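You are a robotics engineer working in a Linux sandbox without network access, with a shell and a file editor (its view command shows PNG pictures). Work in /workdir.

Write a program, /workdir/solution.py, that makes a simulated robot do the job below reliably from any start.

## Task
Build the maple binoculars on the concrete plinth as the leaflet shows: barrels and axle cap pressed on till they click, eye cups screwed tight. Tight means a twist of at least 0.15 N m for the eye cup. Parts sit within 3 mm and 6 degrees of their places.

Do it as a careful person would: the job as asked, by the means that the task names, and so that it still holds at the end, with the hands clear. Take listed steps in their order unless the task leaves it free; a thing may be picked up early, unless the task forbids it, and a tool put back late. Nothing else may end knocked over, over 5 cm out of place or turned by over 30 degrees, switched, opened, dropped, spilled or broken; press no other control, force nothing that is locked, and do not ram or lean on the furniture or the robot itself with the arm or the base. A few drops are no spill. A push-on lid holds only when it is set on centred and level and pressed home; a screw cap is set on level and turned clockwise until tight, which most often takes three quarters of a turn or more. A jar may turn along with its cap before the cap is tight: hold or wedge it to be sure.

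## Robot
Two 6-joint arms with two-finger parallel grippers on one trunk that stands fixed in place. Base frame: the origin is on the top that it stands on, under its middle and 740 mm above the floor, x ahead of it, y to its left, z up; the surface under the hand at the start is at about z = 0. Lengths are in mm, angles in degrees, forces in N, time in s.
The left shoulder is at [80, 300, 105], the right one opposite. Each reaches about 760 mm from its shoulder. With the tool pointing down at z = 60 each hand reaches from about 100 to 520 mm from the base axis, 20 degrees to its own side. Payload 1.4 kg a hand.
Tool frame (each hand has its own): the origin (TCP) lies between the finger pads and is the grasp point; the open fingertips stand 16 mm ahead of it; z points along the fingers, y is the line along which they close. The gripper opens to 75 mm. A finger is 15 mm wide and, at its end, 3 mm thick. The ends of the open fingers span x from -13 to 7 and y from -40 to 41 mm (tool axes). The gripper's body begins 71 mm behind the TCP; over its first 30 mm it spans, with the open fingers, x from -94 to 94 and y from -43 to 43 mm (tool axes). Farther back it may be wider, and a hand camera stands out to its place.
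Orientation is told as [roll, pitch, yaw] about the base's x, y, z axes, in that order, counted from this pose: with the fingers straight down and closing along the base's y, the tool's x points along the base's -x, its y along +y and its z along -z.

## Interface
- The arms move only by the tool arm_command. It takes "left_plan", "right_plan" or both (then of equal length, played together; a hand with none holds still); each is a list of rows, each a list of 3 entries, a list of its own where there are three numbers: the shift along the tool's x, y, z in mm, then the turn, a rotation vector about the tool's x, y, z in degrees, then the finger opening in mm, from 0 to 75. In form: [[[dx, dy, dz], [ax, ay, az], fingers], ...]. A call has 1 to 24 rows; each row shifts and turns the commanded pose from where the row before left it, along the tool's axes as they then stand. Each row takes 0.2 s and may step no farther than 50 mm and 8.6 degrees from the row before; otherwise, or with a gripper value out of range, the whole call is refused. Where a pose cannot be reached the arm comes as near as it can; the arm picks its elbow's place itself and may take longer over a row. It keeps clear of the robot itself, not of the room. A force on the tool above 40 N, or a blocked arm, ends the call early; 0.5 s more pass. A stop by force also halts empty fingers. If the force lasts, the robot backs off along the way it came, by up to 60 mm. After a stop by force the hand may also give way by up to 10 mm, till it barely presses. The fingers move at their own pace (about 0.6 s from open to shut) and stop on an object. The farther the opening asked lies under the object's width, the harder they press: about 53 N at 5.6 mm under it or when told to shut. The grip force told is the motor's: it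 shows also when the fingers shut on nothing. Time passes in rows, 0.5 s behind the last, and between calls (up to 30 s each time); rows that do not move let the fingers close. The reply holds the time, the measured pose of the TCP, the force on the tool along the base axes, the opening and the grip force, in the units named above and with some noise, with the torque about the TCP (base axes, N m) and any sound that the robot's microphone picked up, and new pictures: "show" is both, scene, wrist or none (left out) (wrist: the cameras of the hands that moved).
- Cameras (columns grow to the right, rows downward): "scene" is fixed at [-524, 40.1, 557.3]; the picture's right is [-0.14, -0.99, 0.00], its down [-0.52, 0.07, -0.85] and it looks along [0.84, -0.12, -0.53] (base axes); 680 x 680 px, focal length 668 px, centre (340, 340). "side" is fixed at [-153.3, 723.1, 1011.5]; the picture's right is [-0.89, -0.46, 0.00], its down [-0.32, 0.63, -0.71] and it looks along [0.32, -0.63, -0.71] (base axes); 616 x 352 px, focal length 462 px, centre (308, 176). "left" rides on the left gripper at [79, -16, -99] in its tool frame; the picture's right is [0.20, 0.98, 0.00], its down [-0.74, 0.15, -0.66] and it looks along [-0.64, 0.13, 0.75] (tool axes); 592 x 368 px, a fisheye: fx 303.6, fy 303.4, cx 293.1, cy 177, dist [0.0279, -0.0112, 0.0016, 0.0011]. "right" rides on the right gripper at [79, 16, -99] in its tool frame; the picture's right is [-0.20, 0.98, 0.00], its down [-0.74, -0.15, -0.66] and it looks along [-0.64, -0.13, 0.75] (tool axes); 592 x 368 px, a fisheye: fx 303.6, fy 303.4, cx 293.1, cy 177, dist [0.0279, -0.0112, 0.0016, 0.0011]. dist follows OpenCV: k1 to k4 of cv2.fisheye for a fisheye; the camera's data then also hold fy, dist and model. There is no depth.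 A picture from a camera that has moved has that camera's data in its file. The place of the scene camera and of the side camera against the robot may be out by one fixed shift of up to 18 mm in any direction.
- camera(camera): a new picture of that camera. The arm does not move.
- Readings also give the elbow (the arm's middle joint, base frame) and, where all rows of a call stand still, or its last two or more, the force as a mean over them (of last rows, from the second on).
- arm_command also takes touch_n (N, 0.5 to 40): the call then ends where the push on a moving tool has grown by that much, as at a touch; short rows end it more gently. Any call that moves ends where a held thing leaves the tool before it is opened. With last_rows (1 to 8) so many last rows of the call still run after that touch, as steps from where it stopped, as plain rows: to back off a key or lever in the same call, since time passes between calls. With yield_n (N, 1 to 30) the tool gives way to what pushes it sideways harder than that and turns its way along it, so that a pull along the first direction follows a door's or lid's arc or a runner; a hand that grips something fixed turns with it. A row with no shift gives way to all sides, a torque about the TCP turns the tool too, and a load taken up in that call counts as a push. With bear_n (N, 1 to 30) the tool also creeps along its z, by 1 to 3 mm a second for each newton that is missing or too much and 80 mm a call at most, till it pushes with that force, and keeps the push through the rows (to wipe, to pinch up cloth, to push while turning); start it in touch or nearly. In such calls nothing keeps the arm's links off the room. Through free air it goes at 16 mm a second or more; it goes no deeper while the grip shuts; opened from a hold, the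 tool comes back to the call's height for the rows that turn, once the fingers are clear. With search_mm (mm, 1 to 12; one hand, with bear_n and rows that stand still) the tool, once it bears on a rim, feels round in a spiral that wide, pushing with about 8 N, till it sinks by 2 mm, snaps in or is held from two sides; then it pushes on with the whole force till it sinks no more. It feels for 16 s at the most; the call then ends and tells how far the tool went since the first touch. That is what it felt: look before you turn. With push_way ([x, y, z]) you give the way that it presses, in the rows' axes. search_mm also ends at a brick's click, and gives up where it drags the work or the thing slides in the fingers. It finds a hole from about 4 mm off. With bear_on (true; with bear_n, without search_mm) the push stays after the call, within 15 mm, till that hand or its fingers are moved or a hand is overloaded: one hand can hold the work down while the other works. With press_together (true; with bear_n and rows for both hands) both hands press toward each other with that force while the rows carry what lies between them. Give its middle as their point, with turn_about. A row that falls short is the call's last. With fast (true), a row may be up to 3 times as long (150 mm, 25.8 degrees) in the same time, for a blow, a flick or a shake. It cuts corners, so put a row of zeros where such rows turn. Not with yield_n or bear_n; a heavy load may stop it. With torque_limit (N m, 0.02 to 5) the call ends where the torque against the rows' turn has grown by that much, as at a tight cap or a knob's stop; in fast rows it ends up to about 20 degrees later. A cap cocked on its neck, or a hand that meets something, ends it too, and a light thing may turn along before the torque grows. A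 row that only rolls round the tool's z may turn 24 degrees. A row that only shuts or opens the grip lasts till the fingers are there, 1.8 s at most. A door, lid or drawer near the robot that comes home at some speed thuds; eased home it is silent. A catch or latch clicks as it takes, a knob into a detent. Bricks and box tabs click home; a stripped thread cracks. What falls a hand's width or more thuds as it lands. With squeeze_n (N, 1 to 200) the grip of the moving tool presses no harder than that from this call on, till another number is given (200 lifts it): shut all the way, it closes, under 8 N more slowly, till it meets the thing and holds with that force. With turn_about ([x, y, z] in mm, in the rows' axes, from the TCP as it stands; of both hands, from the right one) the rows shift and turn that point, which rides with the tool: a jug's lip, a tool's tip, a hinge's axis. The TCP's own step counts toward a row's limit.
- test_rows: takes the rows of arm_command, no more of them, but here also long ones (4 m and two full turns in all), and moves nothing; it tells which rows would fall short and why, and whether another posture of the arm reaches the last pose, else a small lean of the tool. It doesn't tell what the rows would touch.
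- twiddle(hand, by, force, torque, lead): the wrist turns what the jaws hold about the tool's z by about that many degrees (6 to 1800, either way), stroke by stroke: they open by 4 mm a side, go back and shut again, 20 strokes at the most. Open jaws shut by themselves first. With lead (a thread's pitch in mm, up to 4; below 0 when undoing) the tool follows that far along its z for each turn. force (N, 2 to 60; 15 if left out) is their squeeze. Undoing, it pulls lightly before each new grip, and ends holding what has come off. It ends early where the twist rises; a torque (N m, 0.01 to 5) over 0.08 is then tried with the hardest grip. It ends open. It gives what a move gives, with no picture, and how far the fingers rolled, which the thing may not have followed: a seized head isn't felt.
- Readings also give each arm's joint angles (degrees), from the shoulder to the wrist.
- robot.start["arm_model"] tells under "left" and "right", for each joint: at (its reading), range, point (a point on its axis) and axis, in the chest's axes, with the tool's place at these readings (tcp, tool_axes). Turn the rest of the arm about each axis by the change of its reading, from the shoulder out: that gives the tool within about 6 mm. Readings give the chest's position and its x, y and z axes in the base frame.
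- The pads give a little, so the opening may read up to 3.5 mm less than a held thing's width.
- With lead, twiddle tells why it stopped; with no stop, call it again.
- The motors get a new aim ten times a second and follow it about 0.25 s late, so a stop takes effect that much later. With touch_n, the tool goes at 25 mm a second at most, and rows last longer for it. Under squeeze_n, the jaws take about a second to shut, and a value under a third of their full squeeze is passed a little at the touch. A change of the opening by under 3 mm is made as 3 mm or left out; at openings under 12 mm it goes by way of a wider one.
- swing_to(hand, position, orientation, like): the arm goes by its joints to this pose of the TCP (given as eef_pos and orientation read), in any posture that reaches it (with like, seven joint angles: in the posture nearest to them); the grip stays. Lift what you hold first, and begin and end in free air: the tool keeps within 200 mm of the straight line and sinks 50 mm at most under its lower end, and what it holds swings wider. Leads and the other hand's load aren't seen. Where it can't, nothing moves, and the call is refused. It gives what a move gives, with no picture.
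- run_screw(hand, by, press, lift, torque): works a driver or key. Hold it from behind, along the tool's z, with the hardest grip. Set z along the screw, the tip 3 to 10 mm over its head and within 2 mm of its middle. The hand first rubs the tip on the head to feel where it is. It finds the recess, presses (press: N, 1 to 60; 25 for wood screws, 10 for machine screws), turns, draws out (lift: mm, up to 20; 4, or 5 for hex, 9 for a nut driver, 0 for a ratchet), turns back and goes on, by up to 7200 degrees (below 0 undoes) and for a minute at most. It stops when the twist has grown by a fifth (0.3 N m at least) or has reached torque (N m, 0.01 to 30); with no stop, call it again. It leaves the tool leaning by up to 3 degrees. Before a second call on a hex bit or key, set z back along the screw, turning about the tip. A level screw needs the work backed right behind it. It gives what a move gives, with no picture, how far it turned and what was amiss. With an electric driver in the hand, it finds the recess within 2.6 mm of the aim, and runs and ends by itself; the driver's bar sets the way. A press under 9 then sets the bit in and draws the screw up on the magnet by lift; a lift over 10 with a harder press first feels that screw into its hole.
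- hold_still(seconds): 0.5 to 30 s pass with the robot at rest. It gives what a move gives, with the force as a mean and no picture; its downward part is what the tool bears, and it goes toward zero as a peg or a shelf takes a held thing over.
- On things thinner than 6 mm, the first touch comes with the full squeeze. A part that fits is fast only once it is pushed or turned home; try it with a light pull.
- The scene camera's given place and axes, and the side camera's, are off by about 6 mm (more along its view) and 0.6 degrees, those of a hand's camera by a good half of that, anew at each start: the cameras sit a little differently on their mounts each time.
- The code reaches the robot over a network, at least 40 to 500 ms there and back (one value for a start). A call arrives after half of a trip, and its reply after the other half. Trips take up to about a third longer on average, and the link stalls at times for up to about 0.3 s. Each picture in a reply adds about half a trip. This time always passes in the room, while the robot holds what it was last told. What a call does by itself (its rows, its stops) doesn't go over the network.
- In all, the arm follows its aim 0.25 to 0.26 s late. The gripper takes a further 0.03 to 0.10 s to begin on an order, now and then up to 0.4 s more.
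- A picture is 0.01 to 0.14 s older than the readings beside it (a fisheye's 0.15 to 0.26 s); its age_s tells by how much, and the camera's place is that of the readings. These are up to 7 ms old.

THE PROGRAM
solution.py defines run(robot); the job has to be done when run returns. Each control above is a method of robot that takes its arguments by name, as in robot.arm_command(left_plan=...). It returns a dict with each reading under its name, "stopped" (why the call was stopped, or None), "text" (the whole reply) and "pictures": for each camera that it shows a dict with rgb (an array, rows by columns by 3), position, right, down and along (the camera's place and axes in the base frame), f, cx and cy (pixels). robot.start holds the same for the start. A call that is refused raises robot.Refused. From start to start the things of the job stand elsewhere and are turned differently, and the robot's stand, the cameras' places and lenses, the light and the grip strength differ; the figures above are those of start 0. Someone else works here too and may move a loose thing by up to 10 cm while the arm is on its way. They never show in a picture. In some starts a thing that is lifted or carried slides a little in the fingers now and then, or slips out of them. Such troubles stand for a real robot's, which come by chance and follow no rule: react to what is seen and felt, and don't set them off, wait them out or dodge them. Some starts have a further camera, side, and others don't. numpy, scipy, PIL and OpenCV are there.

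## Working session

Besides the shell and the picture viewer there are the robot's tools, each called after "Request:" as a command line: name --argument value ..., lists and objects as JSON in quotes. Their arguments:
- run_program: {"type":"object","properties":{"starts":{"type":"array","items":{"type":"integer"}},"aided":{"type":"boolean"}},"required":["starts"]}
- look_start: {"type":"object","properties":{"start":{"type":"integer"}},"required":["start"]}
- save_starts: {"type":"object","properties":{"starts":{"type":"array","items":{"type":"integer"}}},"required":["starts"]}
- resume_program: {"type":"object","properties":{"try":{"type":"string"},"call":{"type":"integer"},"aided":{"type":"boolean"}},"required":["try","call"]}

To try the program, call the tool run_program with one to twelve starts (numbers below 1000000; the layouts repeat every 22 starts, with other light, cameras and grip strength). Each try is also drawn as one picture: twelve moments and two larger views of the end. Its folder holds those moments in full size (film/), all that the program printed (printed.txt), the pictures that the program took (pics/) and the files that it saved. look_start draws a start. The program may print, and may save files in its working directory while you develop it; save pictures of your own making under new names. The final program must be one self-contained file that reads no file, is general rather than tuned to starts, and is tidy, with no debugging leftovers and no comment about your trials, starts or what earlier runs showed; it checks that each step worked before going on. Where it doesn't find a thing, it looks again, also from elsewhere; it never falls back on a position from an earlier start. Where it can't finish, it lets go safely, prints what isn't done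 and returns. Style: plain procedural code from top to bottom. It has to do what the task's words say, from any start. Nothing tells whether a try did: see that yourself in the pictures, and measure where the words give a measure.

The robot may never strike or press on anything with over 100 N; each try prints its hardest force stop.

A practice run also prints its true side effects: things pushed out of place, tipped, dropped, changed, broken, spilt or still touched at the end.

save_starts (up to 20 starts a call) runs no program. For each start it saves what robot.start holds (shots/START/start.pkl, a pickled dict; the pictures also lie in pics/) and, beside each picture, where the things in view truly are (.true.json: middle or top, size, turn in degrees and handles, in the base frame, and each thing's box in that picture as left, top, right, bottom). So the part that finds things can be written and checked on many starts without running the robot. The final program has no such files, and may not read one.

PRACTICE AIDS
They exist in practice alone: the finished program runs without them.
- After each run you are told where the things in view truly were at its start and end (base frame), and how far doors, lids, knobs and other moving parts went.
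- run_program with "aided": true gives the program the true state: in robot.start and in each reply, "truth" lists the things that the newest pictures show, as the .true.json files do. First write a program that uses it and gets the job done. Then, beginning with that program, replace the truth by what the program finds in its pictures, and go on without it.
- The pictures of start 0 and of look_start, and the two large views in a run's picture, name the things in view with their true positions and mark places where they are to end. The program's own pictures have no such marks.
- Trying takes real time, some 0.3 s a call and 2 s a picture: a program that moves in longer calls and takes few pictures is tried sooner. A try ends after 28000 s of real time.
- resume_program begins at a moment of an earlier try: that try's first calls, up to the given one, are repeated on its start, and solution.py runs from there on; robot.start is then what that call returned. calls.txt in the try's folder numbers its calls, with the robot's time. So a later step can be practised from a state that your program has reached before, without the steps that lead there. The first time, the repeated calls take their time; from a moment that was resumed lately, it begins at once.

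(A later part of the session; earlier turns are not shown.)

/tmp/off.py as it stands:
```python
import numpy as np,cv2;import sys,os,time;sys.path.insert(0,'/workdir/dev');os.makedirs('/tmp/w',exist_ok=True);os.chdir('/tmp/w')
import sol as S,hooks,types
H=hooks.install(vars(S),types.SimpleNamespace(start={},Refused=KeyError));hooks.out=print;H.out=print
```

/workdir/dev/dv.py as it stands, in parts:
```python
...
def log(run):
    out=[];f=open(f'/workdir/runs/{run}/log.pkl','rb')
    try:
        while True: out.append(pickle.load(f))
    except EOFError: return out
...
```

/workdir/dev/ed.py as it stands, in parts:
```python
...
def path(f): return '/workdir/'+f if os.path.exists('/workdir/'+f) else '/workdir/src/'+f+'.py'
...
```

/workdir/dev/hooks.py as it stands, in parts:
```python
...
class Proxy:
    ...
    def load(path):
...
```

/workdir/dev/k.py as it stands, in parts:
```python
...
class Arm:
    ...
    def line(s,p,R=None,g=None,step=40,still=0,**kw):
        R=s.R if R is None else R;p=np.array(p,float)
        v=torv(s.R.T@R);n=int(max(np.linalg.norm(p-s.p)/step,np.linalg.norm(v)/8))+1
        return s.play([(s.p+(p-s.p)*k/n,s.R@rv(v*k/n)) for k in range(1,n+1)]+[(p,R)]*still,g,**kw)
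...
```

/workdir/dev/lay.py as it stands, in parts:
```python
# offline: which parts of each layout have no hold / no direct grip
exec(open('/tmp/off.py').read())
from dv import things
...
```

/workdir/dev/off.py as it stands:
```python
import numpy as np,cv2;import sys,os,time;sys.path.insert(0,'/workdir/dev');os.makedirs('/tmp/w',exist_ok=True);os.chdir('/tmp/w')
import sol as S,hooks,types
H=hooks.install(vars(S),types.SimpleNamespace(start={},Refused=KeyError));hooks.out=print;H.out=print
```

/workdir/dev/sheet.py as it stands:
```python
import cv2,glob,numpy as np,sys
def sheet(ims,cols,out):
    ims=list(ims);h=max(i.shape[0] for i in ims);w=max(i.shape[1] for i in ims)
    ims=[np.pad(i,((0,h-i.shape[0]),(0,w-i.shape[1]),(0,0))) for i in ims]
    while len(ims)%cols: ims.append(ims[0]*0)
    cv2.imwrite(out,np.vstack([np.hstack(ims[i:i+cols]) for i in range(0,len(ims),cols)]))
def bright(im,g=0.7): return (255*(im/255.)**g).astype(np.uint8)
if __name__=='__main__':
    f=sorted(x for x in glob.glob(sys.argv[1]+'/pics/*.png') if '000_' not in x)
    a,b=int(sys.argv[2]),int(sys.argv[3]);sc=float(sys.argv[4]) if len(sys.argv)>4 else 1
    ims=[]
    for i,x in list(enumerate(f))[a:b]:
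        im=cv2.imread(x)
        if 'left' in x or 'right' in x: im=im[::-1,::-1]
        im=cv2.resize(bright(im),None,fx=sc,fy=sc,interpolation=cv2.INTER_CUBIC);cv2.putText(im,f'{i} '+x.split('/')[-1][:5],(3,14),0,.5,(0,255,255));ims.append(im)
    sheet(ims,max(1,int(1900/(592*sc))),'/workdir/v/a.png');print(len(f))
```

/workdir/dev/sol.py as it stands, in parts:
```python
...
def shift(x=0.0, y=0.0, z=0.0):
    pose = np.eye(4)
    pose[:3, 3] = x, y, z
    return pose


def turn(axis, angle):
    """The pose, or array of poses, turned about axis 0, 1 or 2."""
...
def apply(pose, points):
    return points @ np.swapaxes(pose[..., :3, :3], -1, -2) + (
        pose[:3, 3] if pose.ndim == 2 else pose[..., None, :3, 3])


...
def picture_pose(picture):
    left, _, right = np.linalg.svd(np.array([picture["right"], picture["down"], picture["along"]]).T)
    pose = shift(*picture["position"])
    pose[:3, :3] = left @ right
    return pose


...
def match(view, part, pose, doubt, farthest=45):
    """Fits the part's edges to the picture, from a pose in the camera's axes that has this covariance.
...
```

View /workdir/runs/047_start90/film.png

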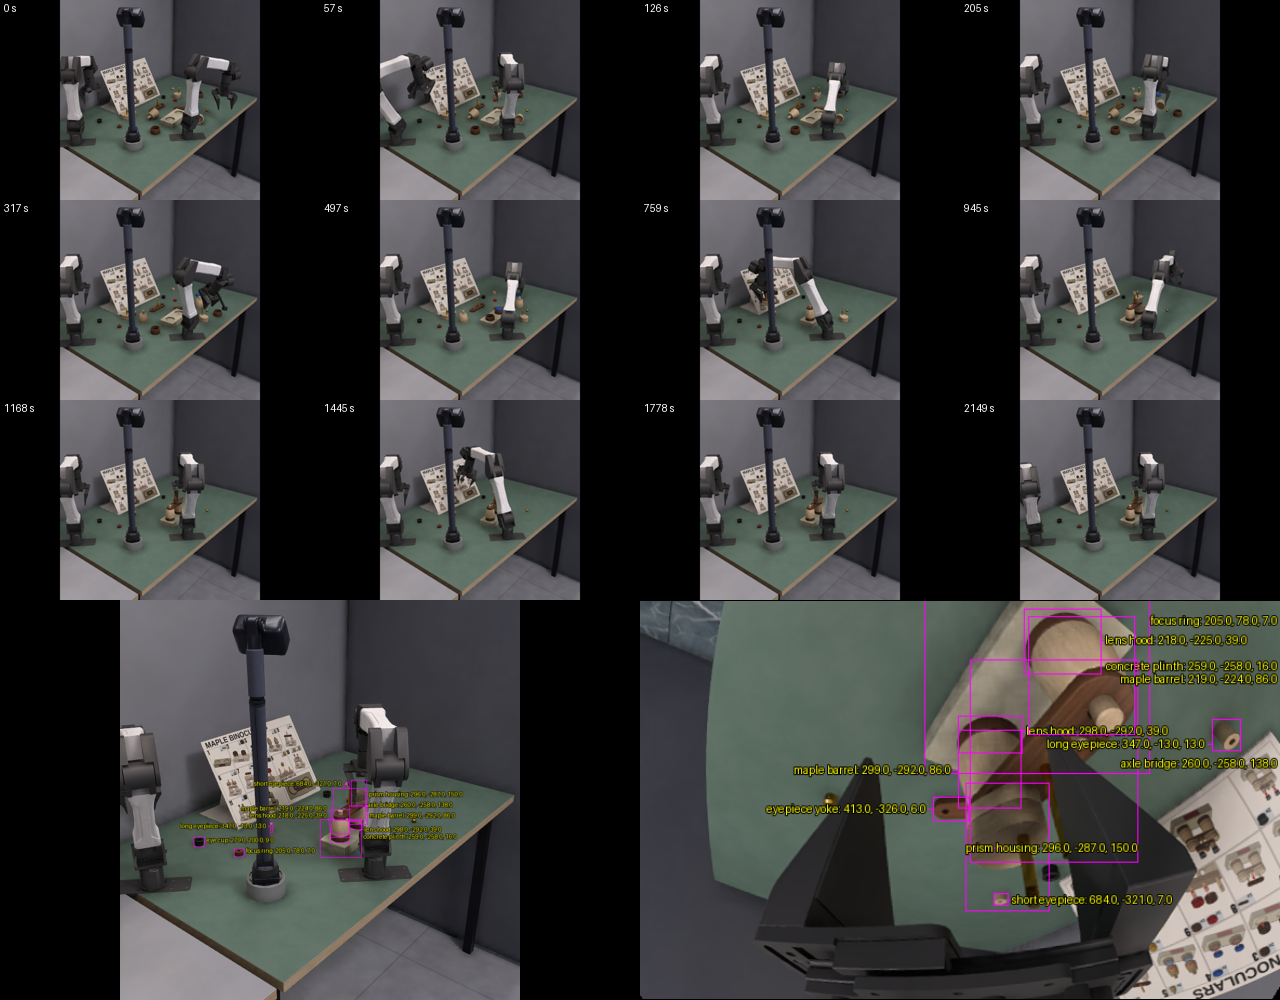

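```bash
cd /workdir; cat > /tmp/q5.py <<'E'
import sys;sys.path.insert(0,'/workdir/dev')
from dv import *
import re,os
for d in sorted(sum([glob.glob('/workdir/runs/'+a+'*') for a in sys.argv[1:]],[])):
    run=os.path.basename(d)
    if not os.path.exists(d+'/log.txt'): continue
    txt=open(d+'/log.txt').read().split('\n')
    if not any('held thing left' in l for l in txt): continue
    L={x[0]:x for x in log(run)};pk=None
    for l in txt:
        m=re.match(r'\[(\d+)\]\s+pick (right|left) ([a-z ]+)\d+ at (.*?) slant (\d+) w (\d+) cost \S+ tilt (-?\d+)',l)
        if m: pk=m
        m=re.match(r'\s+!! #(\d+) stopped in row (\d+).*held thing left',l)
        if not m: continue
        n=int(m[1]);arm=pk[2];nm=pk[3].split()[-1]
        grip=max(k for k in range(int(pk[1]),n) if L[k][1]=='arm_command' and L[k][2][arm+'_plan'][-1][2]==0)
        print(run,n,'row',m[2],'of',len(L[n][2][arm+'_plan']),pk[3],'slant',pk[5],'w',pk[6],'tilt',pk[7],'since grip %.1f s'%(L[n][3]['clock']-L[grip][3]['clock']),'gripF',L[grip][3][arm+'_grip_force'])
        for k in range(n-1,n+3):
            r=L[k][3]
            if arm+'_eef_pos' not in r: continue
            p=np.array(r[arm+'_eef_pos']);t=[x for x in r.get('truth') or [] if x['name'].endswith(nm)]
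            print('    ',k,r['clock'],p,r[arm+'_orientation'],r[arm+'_gripper_width'],r[arm+'_grip_force'],r.get('heard') or '',[(x['centre'],x['tilt']) for x in t])
E
python3 /tmp/q5.py 035 036 037 038 043 047 | cut -c1-220
```

```text
035_start27 79 row 11 of 13 barrel slant 102 w 56 tilt -27 since grip 4.2 s gripF 58.1
     79 204.5 [ 329.1 -368.7  134.2] [18.1, 23.4, -54.4] 47.3 0.1  [([257.0, -82.0, 38.0], 0), ([394.0, -328.0, 24.0], 101)]
     80 205.6 [ 329.3 -368.4  134.2] [18.1, 23.4, -54.3] 47.3 0.0  [([257.0, -82.0, 38.0], 0), ([394.0, -328.0, 24.0], 101)]
     81 207.3 [ 329.5 -368.   146.2] [19.3, 21.3, -55.1] 47.3 0.0  [([257.0, -82.0, 38.0], 0), ([394.0, -328.0, 24.0], 101)]
035_start27 95 row 6 of 13 barrel slant 100 w 56 tilt 50 since grip 3.4 s gripF 58.2
     95 236.8 [ 409.9 -317.5   94.4] [-4.7, -50.0, 51.0] 47.3 0.0  [([257.0, -82.0, 38.0], 0), ([387.0, -289.0, 24.0], 101)]
     96 237.9 [ 409.9 -318.7   94.2] [-4.7, -50.0, 50.9] 47.3 0.2  [([257.0, -82.0, 38.0], 0), ([387.0, -289.0, 24.0], 101)]
     97 240.2 [ 411.  -316.   133.9] [-5.0, -50.2, 51.2] 47.3 0.1  [([257.0, -82.0, 38.0], 0), ([387.0, -289.0, 24.0], 101)]
035_start34 141 row 9 of 13 eye cup slant 83 w 26 tilt 42 since grip 3.6 s gripF 53.9
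     141 319.9 [ 697.1 -246.7  109.9] [-22.1, -43.6, 42.6] 17.3 0.0  [([158.0, -176.0, 9.0], 0)]
     142 320.8 [ 697.3 -245.9  110.8] [-22.1, -43.6, 42.7] 17.3 0.1  [([158.0, -176.0, 9.0], 0)]
     143 322.3 [ 697.8 -245.8  115.7] [-22.5, -44.0, 43.0] 17.3 0.0  [([158.0, -176.0, 9.0], 0)]
038_start24 344 row 5 of 13 barrel slant 0 w 16 tilt 17 since grip 2.9 s gripF 56.3
     344 675.4 [ 308.7 -574.   114. ] [-2.8, -13.9, -47.6] 6.0 0.1  [([299.0, -293.0, 86.0], 2), ([305.0, -581.0, 38.0], 0)]
     345 676.4 [ 308.7 -574.1  114. ] [-2.8, -14.0, -47.6] 6.0 0.0  [([299.0, -293.0, 86.0], 2), ([305.0, -581.0, 38.0], 0)]
     346 678.8 [ 309.6 -574.7  163.3] [-2.8, -14.0, -47.7] 6.0 0.1  [([299.0, -293.0, 86.0], 2), ([305.0, -581.0, 38.0], 0)]
038_start30 284 row 12 of 13 barrel slant 0 w 16 tilt 17 since grip 3.5 s gripF 51.3
     284 471.2 [ 233.8 -618.4  174.2] [-0.4, -15.9, -62.1] 6.1 0.0  [([237.0, -615.0, 38.0], 0), ([40.0, -675.0, 38.0], 0)]
     285 472.1 [ 233.7 -618.5  174.3] [-0.4, -16.0, -62.1] 6.1 0.0  [([237.0, -615.0, 38.0], 0), ([40.0, -675.0, 38.0], 0)]
     286 473.4 [ 234.3 -618.7  184.6] [-0.4, -16.2, -62.0] 6.1 0.1  [([237.0, -615.0, 38.0], 0), ([40.0, -675.0, 38.0], 0)]
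038_start34 354 row 9 of 13 barrel slant 0 w 16 tilt 17 since grip 3.6 s gripF 54.4
     354 639.4 [ 181.  -435.2  161.6] [-0.1, -15.0, 14.5] 6.1 0.2  [([157.0, -386.0, 38.0], 0), ([329.0, -177.0, 86.0], 2)]
     355 640.3 [ 181.  -435.2  161.7] [-0.1, -15.0, 14.5] 6.1 0.1  [([157.0, -386.0, 38.0], 0), ([329.0, -177.0, 86.0], 2)]
     356 641.8 [ 181.5 -435.3  172. ] [-0.3, -15.1, 14.5] 6.1 0.1  [([157.0, -386.0, 38.0], 0), ([329.0, -177.0, 86.0], 2)]
043_start73 336 row 6 of 13 barrel slant 0 w 16 tilt 25 since grip 3.7 s gripF 58.8
     336 746.3 [276.1 536.3 120.6] [1.6, -19.8, 42.2] 6.0 0.1  [([260.0, 554.0, 38.0], 0), ([335.0, 177.0, 86.0], 1)]
     337 747.6 [275.9 536.5 120.6] [1.6, -19.9, 42.3] 6.0 0.1  [([260.0, 554.0, 38.0], 0), ([335.0, 177.0, 86.0], 1)]
     338 750.0 [275.4 534.9 159.5] [1.7, -20.0, 42.6] 6.0 0.0  [([260.0, 554.0, 38.0], 0), ([335.0, 177.0, 86.0], 1)]
047_start128 235 row 7 of 13 barrel slant 0 w 16 tilt 17 since grip 2.9 s gripF 53.1
     235 422.8 [  64.9 -583.1  139.4] [-4.8, -16.3, -86.3] 6.0 0.1  [([227.0, -592.0, 38.0], 0), ([61.0, -581.0, 38.0], 0)]
     236 423.7 [  65.2 -583.1  139.5] [-4.8, -16.3, -86.3] 6.0 0.1  [([227.0, -592.0, 38.0], 0), ([61.0, -581.0, 38.0], 0)]
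     237 425.5 [  65.5 -582.   170. ] [-4.9, -16.4, -86.2] 6.0 0.1  [([227.0, -592.0, 38.0], 0), ([61.0, -581.0, 38.0], 0)]
047_start90 383 row 6 of 13 bridge slant 0 w 42 tilt 17 since grip 2.7 s gripF 56.9
     383 679.9 [ 444.3 -169.8   72.8] [-3.0, -17.8, -43.8] 33.3 0.0  [([442.0, -170.0, 37.0], 0)]
     384 680.7 [ 444.4 -169.6   72.8] [-3.0, -17.8, -43.8] 33.3 0.0  [([442.0, -170.0, 37.0], 0)]
     385 682.8 [ 444.  -170.7  109.9] [-3.2, -17.7, -43.6] 33.3 0.1  [([442.0, -170.0, 37.0], 0)]
047_start90 473 row 13 of 13 prism housing slant 0 w 48 tilt 17 since grip 4.7 s gripF 57.1
     472 809.4 [ 230.1 -435.6   27.5] [2.5, -12.9, 27.6] 46.9 56.5  [([296.0, -287.0, 150.0], 1), ([238.0, -437.0, 39.0], 0)]
     473 812.9 [ 231.3 -434.8  127.9] [2.5, -12.9, 27.7] 37.0 0.0 thud [([296.0, -287.0, 150.0], 1), ([-194.0, -688.0, -576.0], 61)]
     474 813.7 [ 231.  -435.3  127.9] [2.5, -12.9, 27.6] 37.0 0.1 thud [([296.0, -287.0, 150.0], 1), ([-678.0, -1042.0, -700.0], 85)]
     475 815.2 [ 231.7 -436.   137.7] [2.5, -12.9, 27.6] 37.0 0.1  [([296.0, -287.0, 150.0], 1), ([-744.0, -1033.0, -718.0], 90)]
047_start95 75 row 7 of 15 barrel slant 101 w 56 tilt -39 since grip 3.1 s gripF 59.6
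     75 173.9 [340.8 -61.  102.6] [12.2, 40.0, -157.0] 44.4 0.0  [([150.0, 615.0, 38.0], 0), ([365.0, -94.0, 24.0], 101)]
     76 174.9 [339.8 -62.2 102.7] [12.2, 40.0, -157.1] 44.4 0.0  [([150.0, 615.0, 38.0], 0), ([365.0, -94.0, 24.0], 101)]
     77 177.9 [342.1 -63.8 184.1] [12.6, 40.0, -156.9] 44.4 0.0  [([150.0, 615.0, 38.0], 0), ([365.0, -94.0, 24.0], 101)]
047_start95 94 row 14 of 15 barrel slant 101 w 56 tilt 43 since grip 4.2 s gripF 59.0
     94 211.7 [389.1 -68.5 151.8] [-37.1, -46.4, 63.0] 46.3 0.0 thud [([150.0, 615.0, 38.0], 0), ([507.0, -89.0, 24.0], 101)]
     95 212.7 [388.4 -69.1 152.2] [-37.1, -46.3, 62.9] 46.3 0.1  [([150.0, 615.0, 38.0], 0), ([578.0, -76.0, 24.0], 101)]
     96 214.5 [389.3 -69.5 172.8] [-38.0, -45.8, 63.5] 46.3 0.0  [([150.0, 615.0, 38.0], 0), ([578.0, -76.0, 24.0], 101)]Traceback (most recent call last):
  File "/tmp/q5.py", line 16, in <module>
    grip=max(k for k in range(int(pk[1]),n) if L[k][1]=='arm_command' and L[k][2][arm+'_plan'][-1][2]==0)
  File "/tmp/q5.py", line 16, in <genexpr>
    grip=max(k for k in range(int(pk[1]),n) if L[k][1]=='arm_command' and L[k][2][arm+'_plan'][-1][2]==0)
                                                                          ~~~~~~~^^^^^^^^^^^^^
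KeyError: 'right_plan'
```

```bash
cd /workdir; ls shots | tr '\n' ' '; cat > /tmp/q6.py <<'E'
exec(open('/tmp/off.py').read())
import json,glob
from dv import *
ims=[]
for s in sys.argv[1:]:
    f=glob.glob(f'/workdir/runs/*_start{s}/pics/000_scene.png')[-1]
    p=json.load(open(f[:-3]+'json'));im=cv2.imread(f);pose=S.picture_pose(p)
    def px(P): q=S.apply(S.inv(pose),np.array(P,float));return tuple(int(x) for x in q[:2]/q[2]*p['f']+[p['cx'],p['cy']])
    T=S.shift(z=55)@S.turn(1,-19)
    cv2.line(im,px(T[:3,3]),px(S.apply(T,np.array([0,0,600.]))),(0,255,255),2);cv2.line(im,px([0,0,0]),px([0,0,600]),(255,0,255),1)
    cv2.putText(im,s+str(np.round(p['position'])),(4,24),0,.9,(0,255,255),2);ims.append(cv2.resize(im,(340,340)))
while len(ims)%5: ims.append(ims[0]*0)
cv2.imwrite('/tmp/a.png',np.vstack([np.hstack(ims[i:i+5]) for i in range(0,len(ims),5)]))
E
python3 /tmp/q6.py 88 89 90 91 92 93 94 95 96 97 120 121 122 123 124 125 126 127 128 129
```

```text
0 1 10 100 101 102 103 104 105 106 107 108 109 11 110 111 112 113 114 115 116 117 118 12 129 13 14 15 16 17 18 19 2 20 21 3 38 4 5 6 7 8 9 
```

```bash
cd /workdir; ls; ls runs | tail -15; wc -l src/*
```

```text
build.py
dev
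kin0.py
mp.py
pics
runs
shots
solution.py
src
start0
t.py
tl.py
v
045_start129
045_start130
045_start131
047_start128
047_start129
047_start88
047_start89
047_start90
047_start91
047_start92
047_start93
047_start94
047_start95
047_start96
047_start97
   253 src/1_base.py
   154 src/2_arm.py
   437 src/3_see.py
   168 src/4_find.py
   342 src/5_move.py
   259 src/6_survey.py
   287 src/7_hand.py
   574 src/8_build.py
   169 src/9_run.py
  2643 total
```

View /tmp/a.png

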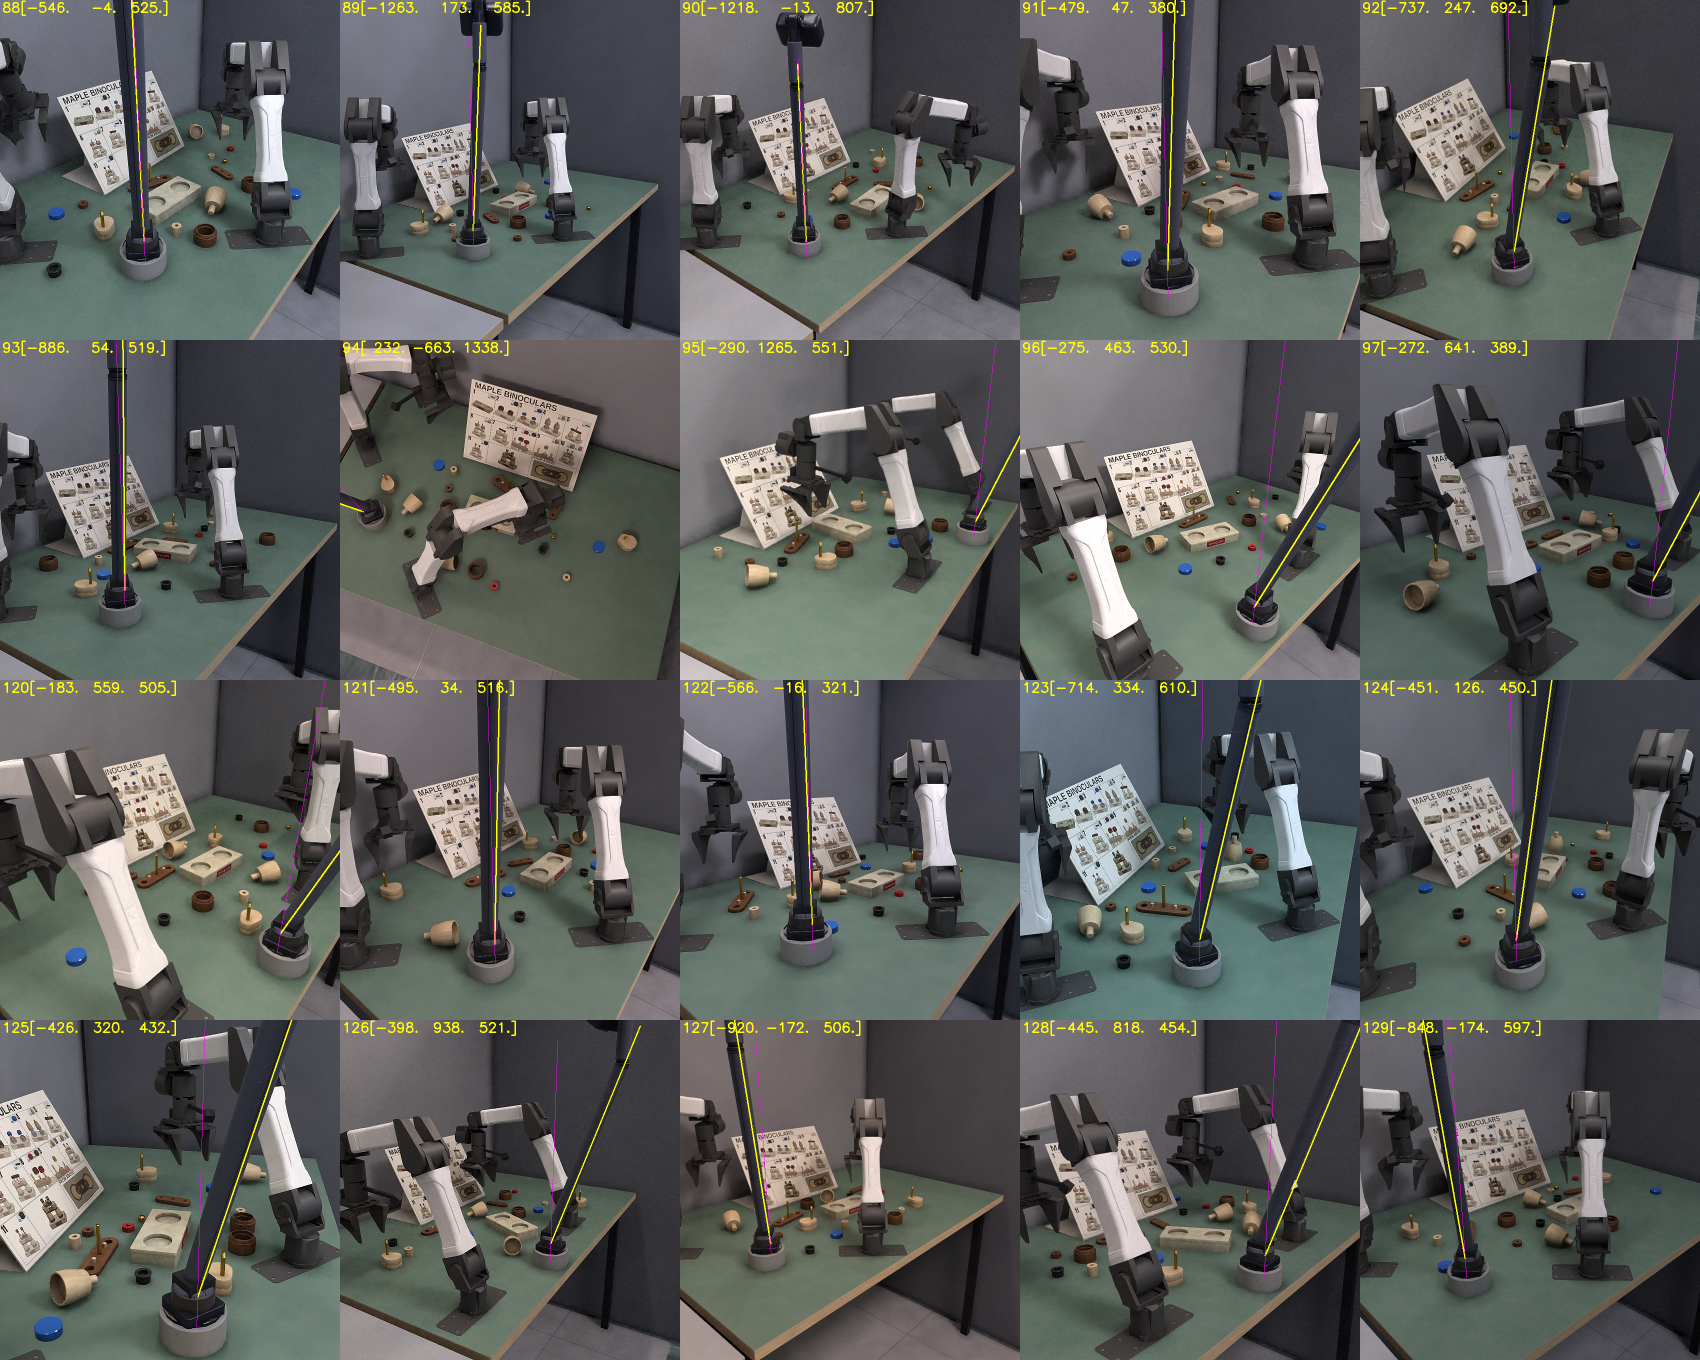

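```bash
cd /workdir; cp dev/final_A.py /tmp/final_A_copy.py; grep -n -i "leant" -r runs/047_start90/*.txt | head -20; sed -n 505,526p runs/047_start90/calls.txt | cut -c1-260; cat /tmp/f.sh
```

```text
runs/047_start90/log.txt:363:   !! #513  the left forearm leant on something, up to 19 N
runs/047_start90/log.txt:365:   !! #515  the left forearm leant on something, up to 11 N
runs/047_start90/log.txt:368:   !! #519  the left forearm leant on something, up to 9 N
runs/047_start90/log.txt:369:   !! #520  the left forearm leant on something, up to 9 N
runs/047_start90/log.txt:371:   !! #522  the left forearm leant on something, up to 7 N
runs/047_start90/log.txt:399:   !! #607  the left forearm leant on something, up to 32 N | hardest press of base, trunk or arm so far: 32 N
runs/047_start90/log.txt:401:   !! #609  the left forearm leant on something, up to 21 N | hardest press of base, trunk or arm so far: 32 N
runs/047_start90/log.txt:406:   !! #614  the left forearm leant on something, up to 9 N | hardest press of base, trunk or arm so far: 32 N
runs/047_start90/log.txt:408:   !! #616  the left forearm leant on something, up to 7 N | hardest press of base, trunk or arm so far: 32 N
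runs/047_start90/log.txt:476:   !! #681  the left forearm leant on something, up to 28 N | hardest press of base, trunk or arm so far: 32 N
runs/047_start90/log.txt:478:   !! #683  the left forearm leant on something, up to 18 N | hardest press of base, trunk or arm so far: 32 N
runs/047_start90/log.txt:501:   !! #706 stopped in row 15 (left hand): the arm was blocked; the commanded pose is now the measured one the left forearm leant on something, up to 17 N | hardest press of base, trunk or arm so far: 32 N | stopped in row 15 (left hand): the arm was blocked; the commanded pose is now the measured one
runs/047_start90/log.txt:508:   !! #713 stopped in row 15 (left hand): the arm was blocked; the commanded pose is now the measured one the left forearm leant on something, up to 14 N | hardest press of base, trunk or arm so far: 32 N | stopped in row 15 (left hand): the arm was blocked; the commanded pose is now the measured one
runs/047_start90/log.txt:573:   !! #775  the left forearm leant on something, up to 19 N | hardest press of base, trunk or arm so far: 32 N
runs/047_start90/log.txt:575:   !! #777  the left forearm leant on something, up to 11 N | hardest press of base, trunk or arm so far: 32 N
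runs/047_start90/log.txt:591:   !! #792  the left forearm leant on something, up to 14 N | hardest press of base, trunk or arm so far: 32 N
runs/047_start90/log.txt:593:   !! #794  the left forearm leant on something, up to 7 N | hardest press of base, trunk or arm so far: 32 N
runs/047_start90/log.txt:594:   !! #795 stopped in row 7 (left hand): the arm was blocked; the commanded pose is now the measured one the left forearm leant on something, up to 12 N | hardest press of base, trunk or arm so far: 32 N | stopped in row 7 (left hand): the arm was blocked; the commanded pose is now the measured one
runs/047_start90/log.txt:604:   !! #805  the left forearm leant on something, up to 14 N | hardest press of base, trunk or arm so far: 32 N
runs/047_start90/log.txt:606:   !! #807  the left forearm leant on something, up to 11 N | hardest press of base, trunk or arm so far: 32 N
505 890.1 s arm_command
506 891.0 s arm_command
507 891.8 s swing_to
508 897.3 s arm_command
509 901.3 s arm_command
510 901.5 s camera
511 902.8 s swing_to
512 908.3 s arm_command
513 912.7 s arm_command
514 912.9 s camera
515 914.2 s swing_to
516 919.7 s arm_command
517 921.5 s arm_command
518 921.6 s camera
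519 927.6 s arm_command
520 928.9 s arm_command
521 929.0 s camera
522 930.3 s swing_to
523 934.8 s arm_command
524 936.1 s swing_to
525 941.6 s arm_command
526 945.2 s arm_command
grep -v "stops so far" /workdir/runs/$1/log.txt | awk -F'[][]' -v a=$2 -v b=$3 '/^\[/{n=$2} n>=a && n<=b' | cut -c1-${4:-200}
```

```bash
cd /workdir; cat src/5_move.py
```

```text
# ---------------------------------------------------------------- keeping clear

BOARD_WIDTH, BOARD_LENGTH, BOARD_LEAN = 422, 303, 30
BOARD = shape("grey", [solid(0, BOARD_LENGTH + 4, 1, x=(0, 30), y=BOARD_WIDTH / 2)])
STAND = shape("grey", [solid(0, 60, 1, x=(40, 192), y=BOARD_WIDTH / 2), solid(60, 200, 1, x=(120, 192), y=BOARD_WIDTH / 2)])
TABLE = Record(layers=[solid(-100, 0, 2000)])
POST = shape("grey", [solid(0, 40, 54), solid(40, 90, 44)])
POLE = shape("grey", [solid(0, 600, 30)])
ARM_BASE = shape("grey", [solid(0, 6, 5, x=(-45, 45), y=100), solid(6, 150, 50)])
KEEP_OUT = [solid(0, 60, 55, y=72), solid(60, 85, 44, y=72), solid(85, 165, 68)]  # the robot goes no nearer to an arm's base
OWN_CIRCLE = 165  # the room that an arm needs round its base, also beyond the table's edge
FIRST_WALLS = np.array([[1.0, 0, 370], [0, 1, 465], [0, -1, 465]])  # normal and distance; they hold till the table is mapped
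TALLEST_PART = 78
ROOM = 14  # kept round the hand and what it carries on their way


def fixture(form, pose):
    return Record(form=form, pose=pose, holder=None, built=True)


def held_by(arm):
    return next((part for part in job.parts if part.holder is arm), None)


def opened_balls(arm, opening):
    return arm.balls[:, :4] + np.outer(arm.balls[:, 4], [0, opening / 2, 0, 0])


def arm_balls(arm, joints, opening, laden=True):
    """Centres, radii, and the number of those that go with the hand, for an array of postures."""
    poses = chain(true_base(arm), joints)
    hand, part = opened_balls(arm, opening), held_by(arm)
    if part and laden:
        hand = np.vstack([hand, np.c_[apply(mount(arm) @ part.pose, part.form.balls[:, :3]), part.form.balls[:, 3]]])
    groups = [(6, hand)] + list(LINK_BALLS.items())
    return (np.concatenate([apply(poses[:, link], balls[:, :3]) for link, balls in groups], 1),
            np.concatenate([balls[:, 3] for _, balls in groups]), len(hand))


def clearance(arm, joints, opening, ignore=(), laden=True):
    """For each posture, the least room between the arm and all else; 40 stands for plenty."""
    centres, radii, in_hand = arm_balls(arm, joints, opening, laden)
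    room = np.minimum(centres[..., 2] - radii + np.where(radii < 6, 8, 0), 40)
    to_wall = (job.walls[:, 2] - centres[..., :2] @ job.walls[:, :2].T).min(-1)
    room = np.minimum(room, np.maximum(to_wall, OWN_CIRCLE - norm(centres[..., :2] - arm.base[:2, 3], axis=-1)) - radii)
    own = centres[:, :in_hand, None] - centres[:, None, in_hand:in_hand + len(LINK_BALLS[1]):2]
    room[:, :in_hand] = np.minimum(room[:, :in_hand], norm(own, axis=-1).min(-1) - radii[:in_hand] - 45)
    as_read = arm_balls(arm, joints - arm.error[ZERO], opening, False)
    bare = as_read[0][:, :as_read[2]] - arm.error[:3]
    allowed = np.min([distance_to(KEEP_OUT, bare - each.base[:3, 3]) for each in job.arms.values()]
                     + [distance_to(POST.layers, bare) - 8], 0)
    room[:, :as_read[2]] = np.minimum(room[:, :as_read[2]], allowed - radii[:as_read[2]])
    squares = (centres ** 2).sum(-1)
    for thing in job.parts + job.fixtures + job.leaflet + job.planned:
        if thing.holder or any(thing is other for other in ignore):
            continue
        middle = apply(thing.pose, thing.form.middle)
        near = squares - 2 * centres @ middle + middle @ middle < (thing.form.size + radii + 30) ** 2
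        if thing.form is ARM_BASE and norm(thing.pose[:3, 3] - arm.base[:3, 3]) < 1:
            near[:, in_hand:] = False
        if near.any():
            distance = distance_to(thing.form.layers, apply(inv(thing.pose), centres[near]))
            radius = radii[np.nonzero(near)[1]]
            room[near] = np.minimum(room[near], distance - radius - (0 if thing.built else np.minimum(radius / 2, 5)))
    other = other_arm(arm)
    far, far_radii, _ = arm_balls(other, other.rest[None], 75, False)
    far, far_radii, big = far[0, far_radii > 3], far_radii[far_radii > 3], radii > 3
    apart = np.sqrt(np.abs(squares[:, big, None] - 2 * centres[:, big] @ far.T + (far ** 2).sum(1))) - far_radii
    room[:, big] = np.minimum(room[:, big], apart.min(-1) - radii[big] - 40)
    return room.min(1)


def lowest(arm, joints):
    """For each posture, the height of the lowest point of the hand and what it carries."""
    centres, radii, in_hand = arm_balls(arm, joints, 75)
    return (centres[:, :in_hand, 2] - radii[:in_hand]).min(1)


def other_arm(arm):
    return next(other for other in job.arms.values() if other is not arm)


STRIDE = np.array([3.5, 3.5, 3.5, 6, 6, 7.5])  # degrees of each joint for a row


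def between(start, end, pace=1.0):
    """The postures from start (left out) to end, at most pace strides apart."""
    count = int(np.abs((end - start) / STRIDE).max() / pace) + 1
    return np.linspace(start, end, count + 1)[1:]


def route(arm, start, goal, opening):
    """Postures that lead from start to goal without touching anything, above the loose parts where the ends allow."""
    at_ends = clearance(arm, np.array([start, goal]), opening)
    floor = min(TALLEST_PART + 5, lowest(arm, np.array([start, goal])).min() - 5)

    def clear(a, b):
        for pace in (2, 0.35):
            path = between(a, b, pace)
            off_ends = [np.abs((path - end) / STRIDE).max(1) for end in (start, goal)]
            need = np.min([np.full(len(path), ROOM)] + [room - 2 + off for room, off in zip(at_ends, off_ends)], 0)
            if lowest(arm, path).min() < floor or (clearance(arm, path, opening) < need).any():
                return False
        return True

    if clear(start, goal):
        return [goal]
    leaving, arriving = [], []
    for scatter in (1, 2, 4, 7):
        share = job.random.uniform(-0.1, 1.1, (150, 1)).clip(0, 1)
        stops = start + share * (goal - start) + scatter * (
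            job.random.normal(size=(150, 6)) * [3, 5, 5, 6, 5, 8] + [0, -5, 0, 0, 0, 0])
        stops = stops[(slack(arm, stops) > 4) & (lowest(arm, stops) > floor)]
        stops = stops[clearance(arm, stops, opening) > ROOM + 5] if len(stops) else stops
        for stop in sorted(stops, key=lambda s: norm((s - start) / STRIDE) + norm((s - goal) / STRIDE))[:25]:
            from_start, to_goal = clear(start, stop), clear(stop, goal)
            if from_start and to_goal:
                return [stop, goal]
            leaving += [stop] * from_start
            arriving += [stop] * to_goal
        pairs = sorted(itertools.product(leaving, arriving), key=lambda pair: norm((pair[0] - pair[1]) / STRIDE))
        for first, second in pairs[:25]:
            if clear(first, second):
                return [first, second, goal]
    raise Trouble(f"the {arm.name} arm finds no free way")


# ---------------------------------------------------------------- moving

# A command has to lead a joint: by its friction, by more of that for each N m of load, and by its sag for each N m.
RUB, DRAG, SAG = range(3)
LEAD_MEAN = np.array([[0.6, 0.5, 0.5, 1.25, 1.15, 0.9], [0, 0.14, 0.14, 0, 0, 0], [0, -0.04, -0.04, -0.15, 0, 0]])
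LEAD_SPREAD = np.array([[0.1, 0.1, 0.1, 0.2, 0.2, 0.15], [0, 0.02, 0.02, 0, 0, 0], [0, 0.02, 0.02, 0.15, 0.15, 0]])

# A joint cannot be led by less than a few tenths of a degree. A short pulse beyond KICK moves it by smaller steps.
KICK = np.array([0.95, 1.0, 1.0, 1.7, 1.6, 1.2])
KICK_YIELD = 0.45  # degrees of movement for each degree of pulse
KICK_SCATTER = np.array([0.5, 0.5, 0.5, 0.25, 0.17, 0.17])  # as a share of the step
JOINTS = np.arange(6)
DRIFT_ROWS = 30  # after so many rows their sum may no longer be the commanded pose


def take_readings(reply):
    """Follows the joint readings, less the give of the links. Pictures set them more finely."""
    for arm in job.arms.values():
        arm.angles = list(reply[arm.name + "_joint angles"])
        angles = np.delete(arm.angles, 2) - [0, 0, 0, 0, 90, 0]
        angles[[0, 4, 5]] *= -np.sign(arm.base[1, 3])
        arm.strain = np.zeros(6) if arm.aim is None else arm.aim - angles
        arm.read = arm.read + (angles - GIVE * arm.strain) - arm.told
        arm.told, arm.width = angles - GIVE * arm.strain, reply[arm.name + "_gripper_width"]
    job.heard += str(reply.get("heard") or "")
    return reply


def anchor(arm):
    """Rows count from the commanded pose, which is unknown after a stop and drifts on long ways. This sets it anew."""
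    aim = rest_aim(arm, posture(arm))
    pose = chain(arm.base, aim)[6]
    level = pose @ DOWN
    angles = [np.arctan2(level[2, 1], level[2, 2]), -np.arcsin(level[2, 0]), np.arctan2(level[1, 0], level[0, 0])]
    try:
        reply = job.robot.swing_to(hand=arm.name, position=pose[:3, 3].tolist(),
                                   orientation=(np.array(angles) / DEG).tolist(), like=arm.angles)
    except job.robot.Refused:
        if arm.aim is None:
            arm.aim, arm.sent, arm.rows = aim, pose, DRIFT_ROWS + 1
        return
    arm.aim, arm.sent, arm.rows = aim, pose, 0
    take_readings(reply)


def command(arm, aims, opening=None, **options):
    """Plays commanded joint angles as rows, then sets a new opening. Where it ends early, arm.aim is None.

    The rows are rounded as the robot rounds them, so that their sum stays its commanded pose.
    """
    if arm.aim is None:
        anchor(arm)
    aims, rows = list(np.clip(aims, LOWEST + 0.2, HIGHEST - 0.2)), []
    for start, end in zip([arm.aim] + aims, aims):
        step = gap(arm.sent, chain(arm.base, end)[6])
        count = int(max(norm(step[:3]) / 44, norm(step[3:]) / 8)) + 1
        for pose in chain(arm.base, np.linspace(start, end, count + 1)[1:])[:, 6]:
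            step = inv(arm.sent) @ pose
            rows.append([step[:3, 3].round(1).tolist(), rotvec(step).round(2).tolist(), arm.opening])
            arm.sent = arm.sent @ nudge(np.eye(4), np.ravel(rows[-1][:2]))
    if opening is not None:
        arm.opening = float(np.clip(opening, 0, 75))
        rows.append([[0, 0, 0], [0, 0, 0], arm.opening])
    arm.rows += len(rows)
    for first in range(0, len(rows), 24):
        arm.aim = None
        reply = job.robot.arm_command(**{arm.name + "_plan": rows[first:first + 24]}, **options)
        if reply["stopped"] or any("out of reach" in key for key in reply):
            break
        arm.aim = aims[-1]
    return take_readings(reply)


def rest_aim(arm, joints):
    """The command under which the joints stand unstrained in this true posture."""
    return joints - joint_error(arm, joints - arm.error[ZERO]) + arm.lead[SAG] * loads(joints)


def friction(arm, joints):
    """How far a command has to lead each joint to keep it moving."""
    return arm.lead[RUB] + arm.lead[DRAG] * np.abs(loads(joints))


def leading(arm, path):
    """The commands that lead the joints through true postures, and the way that each joint went last."""
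    before, way, aims = posture(arm), np.zeros(6), []
    for point in path:
        moving = np.abs(point - before) > 0.02
        way, before = np.where(moving, np.sign(point - before), way), np.where(moving, point, before)
        aims.append(rest_aim(arm, before) + way * friction(arm, before))
    return aims, way


def drive(arm, path, **options):
    """Moves through true postures and eases off at the end."""
    aims, way = leading(arm, path)
    command(arm, aims + aims[-1:] * 2 + [rest_aim(arm, path[-1])], **options)
    return way


def learn_lead(arm, way, miss):
    """A Kalman update of the arm's leads, from how far the joints that went this way have fallen short."""
    load = loads(arm.read)
    rates = np.hstack([np.diag(way), np.diag(way * np.abs(load)), np.diag(np.abs(way) * load)])
    doubt = arm.lead_doubt + np.diag(LEAD_SPREAD.ravel() ** 2) / 200
    gain = doubt @ rates.T @ inv(rates @ doubt @ rates.T + 0.3 ** 2 * np.eye(6))
    arm.lead += (gain @ np.clip(miss, -0.8, 0.8)).reshape(3, 6)
    arm.lead_doubt = doubt - gain @ rates @ doubt


def free_move(arm, path):
    """A move that meets nothing, and so shows how far the joints lag."""
    if arm.rows > DRIFT_ROWS:
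        anchor(arm)
    start = posture(arm)
    way = drive(arm, path)
    if arm.aim is None:
        raise Trouble(f"the {arm.name} arm was stopped on its way")
    learn_lead(arm, way * (way * (path[-1] - start) > 1), path[-1] - posture(arm))


def travel(arm, goal):
    path, start = [], posture(arm)
    for stop in route(arm, start, goal, max(arm.width, 0 if held_by(arm) else arm.opening)):
        ease = np.linspace(0, 1, int(1.3 * len(between(start, stop))) + 2)[1:, None]
        path += list(start + (stop - start) * (1 - np.cos(np.pi * ease)) / 2)
        start = stop
    free_move(arm, path)


def glide(arm, joints, point, goal, pace):
    """Postures, pace mm apart, that take a point of the hand (a pose in the tool's axes) straight to a goal.

    Where a joint is at its limit, the hand leans instead.
    """
    base, weights, path = true_base(arm), np.array([1, 1, 1, 0.7, 0.7, 0.7]), []
    low, high = LOWEST + 1.7 + arm.error[ZERO], HIGHEST - 1.7 + arm.error[ZERO]
    start = chain(base, joints)[6] @ point
    step = gap(start, goal)
    for share in np.linspace(0, 1, int(max(norm(step[:3]), 2 * norm(step[3:])) / pace) + 2)[1:]:
        for _ in range(4):
            poses = chain(base, joints)
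            now = poses[6] @ point
            miss = gap(now, nudge(start, share * step)) * weights
            rates = jacobian(poses, now[:3, 3]) * weights[:, None]
            for _ in range(2):
                change = np.linalg.solve(rates.T @ rates + 0.05 * np.eye(6), rates.T @ miss)
                rates = rates * ~(((joints >= high) & (change > 0)) | ((joints <= low) & (change < 0)))
            joints = np.clip(joints + np.clip(change, -5, 5), low, high)
        path.append(joints)


def inch(arm, change):
    """A small step of some joints."""
    read, start, way = arm.read, posture(arm), np.sign(change)
    end = rest_aim(arm, start + change)
    if np.abs(change).max() > 0.8:
        drive(arm, [start + change * (np.abs(change) > 0.4)])
        return
    rows = (way > 0).astype(int), JOINTS
    pulse = way * (arm.kick[rows] + arm.lead[DRAG] * np.abs(loads(start))) + change / KICK_YIELD
    command(arm, [rest_aim(arm, start) + pulse, end, end])
    arm.read = np.where((way == 0) & (np.abs(arm.read - read) < 0.15), read, arm.read)
    short = np.clip(way * (start + change - posture(arm)), -0.3, 0.3)
    arm.kick[rows] = np.clip(arm.kick[rows] + 0.4 * short / KICK_YIELD, KICK - 0.6, KICK + 0.6)


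JOINT_SETS = grid(*[(0, 1)] * 6)[1:]


def amend(arm, now, goal, weights):
    """Inches a pose that goes with the hand towards its goal, by the set of joints that promises most."""
    if arm.rows > DRIFT_ROWS:
        anchor(arm)
    miss = weights @ gap(now, goal)
    rates = weights @ jacobian(chain(true_base(arm), posture(arm)), now[:3, 3])
    used = rates * JOINT_SETS[:, None]
    changes = np.linalg.solve(used.transpose(0, 2, 1) @ used + 0.1 * np.eye(6), (miss @ used)[..., None])[..., 0]
    scatter = (0.06 * JOINT_SETS + KICK_SCATTER * np.minimum(np.abs(changes), 0.6)) * norm(rates, axis=0)
    beyond = slack(arm, posture(arm) + changes) < min(1.7, slack(arm, posture(arm)) - 0.01)
    caution = 0.7 if norm(miss) < 2.5 else 0.2
    cost = norm(miss - changes @ rates.T, axis=1) ** 2 + caution * norm(scatter, axis=1) ** 2 + 100 * beyond
    inch(arm, changes[cost.argmin()])


def settle(arm, point, goal, weights, tries=10):
    """Inches a point of the hand (a pose in the tool's axes) to its goal. Gives the weighted miss that is left."""
    for attempt in range(tries + 1):
        now = tool_pose(arm) @ point
        miss = norm(weights @ gap(now, goal))
        if miss < 1 + 0.025 * attempt ** 2 or attempt == tries:
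            return miss
        amend(arm, now, goal, weights)


def relax(arm):
    command(arm, [rest_aim(arm, posture(arm))] * 2)


def set_fingers(arm, opening):
    command(arm, [rest_aim(arm, posture(arm))], opening)


def look(arm, searching=False):
    """Takes a picture with the hand's camera. It corrects the known parts' poses and, when searching, the list of parts."""
    view = new_view(job.robot.camera(camera=arm.name)["pictures"][arm.name], arm.name)
    arm.read = view.read
    if searching:
        read_view(view)
    else:
        absorb(view)
    return view
```

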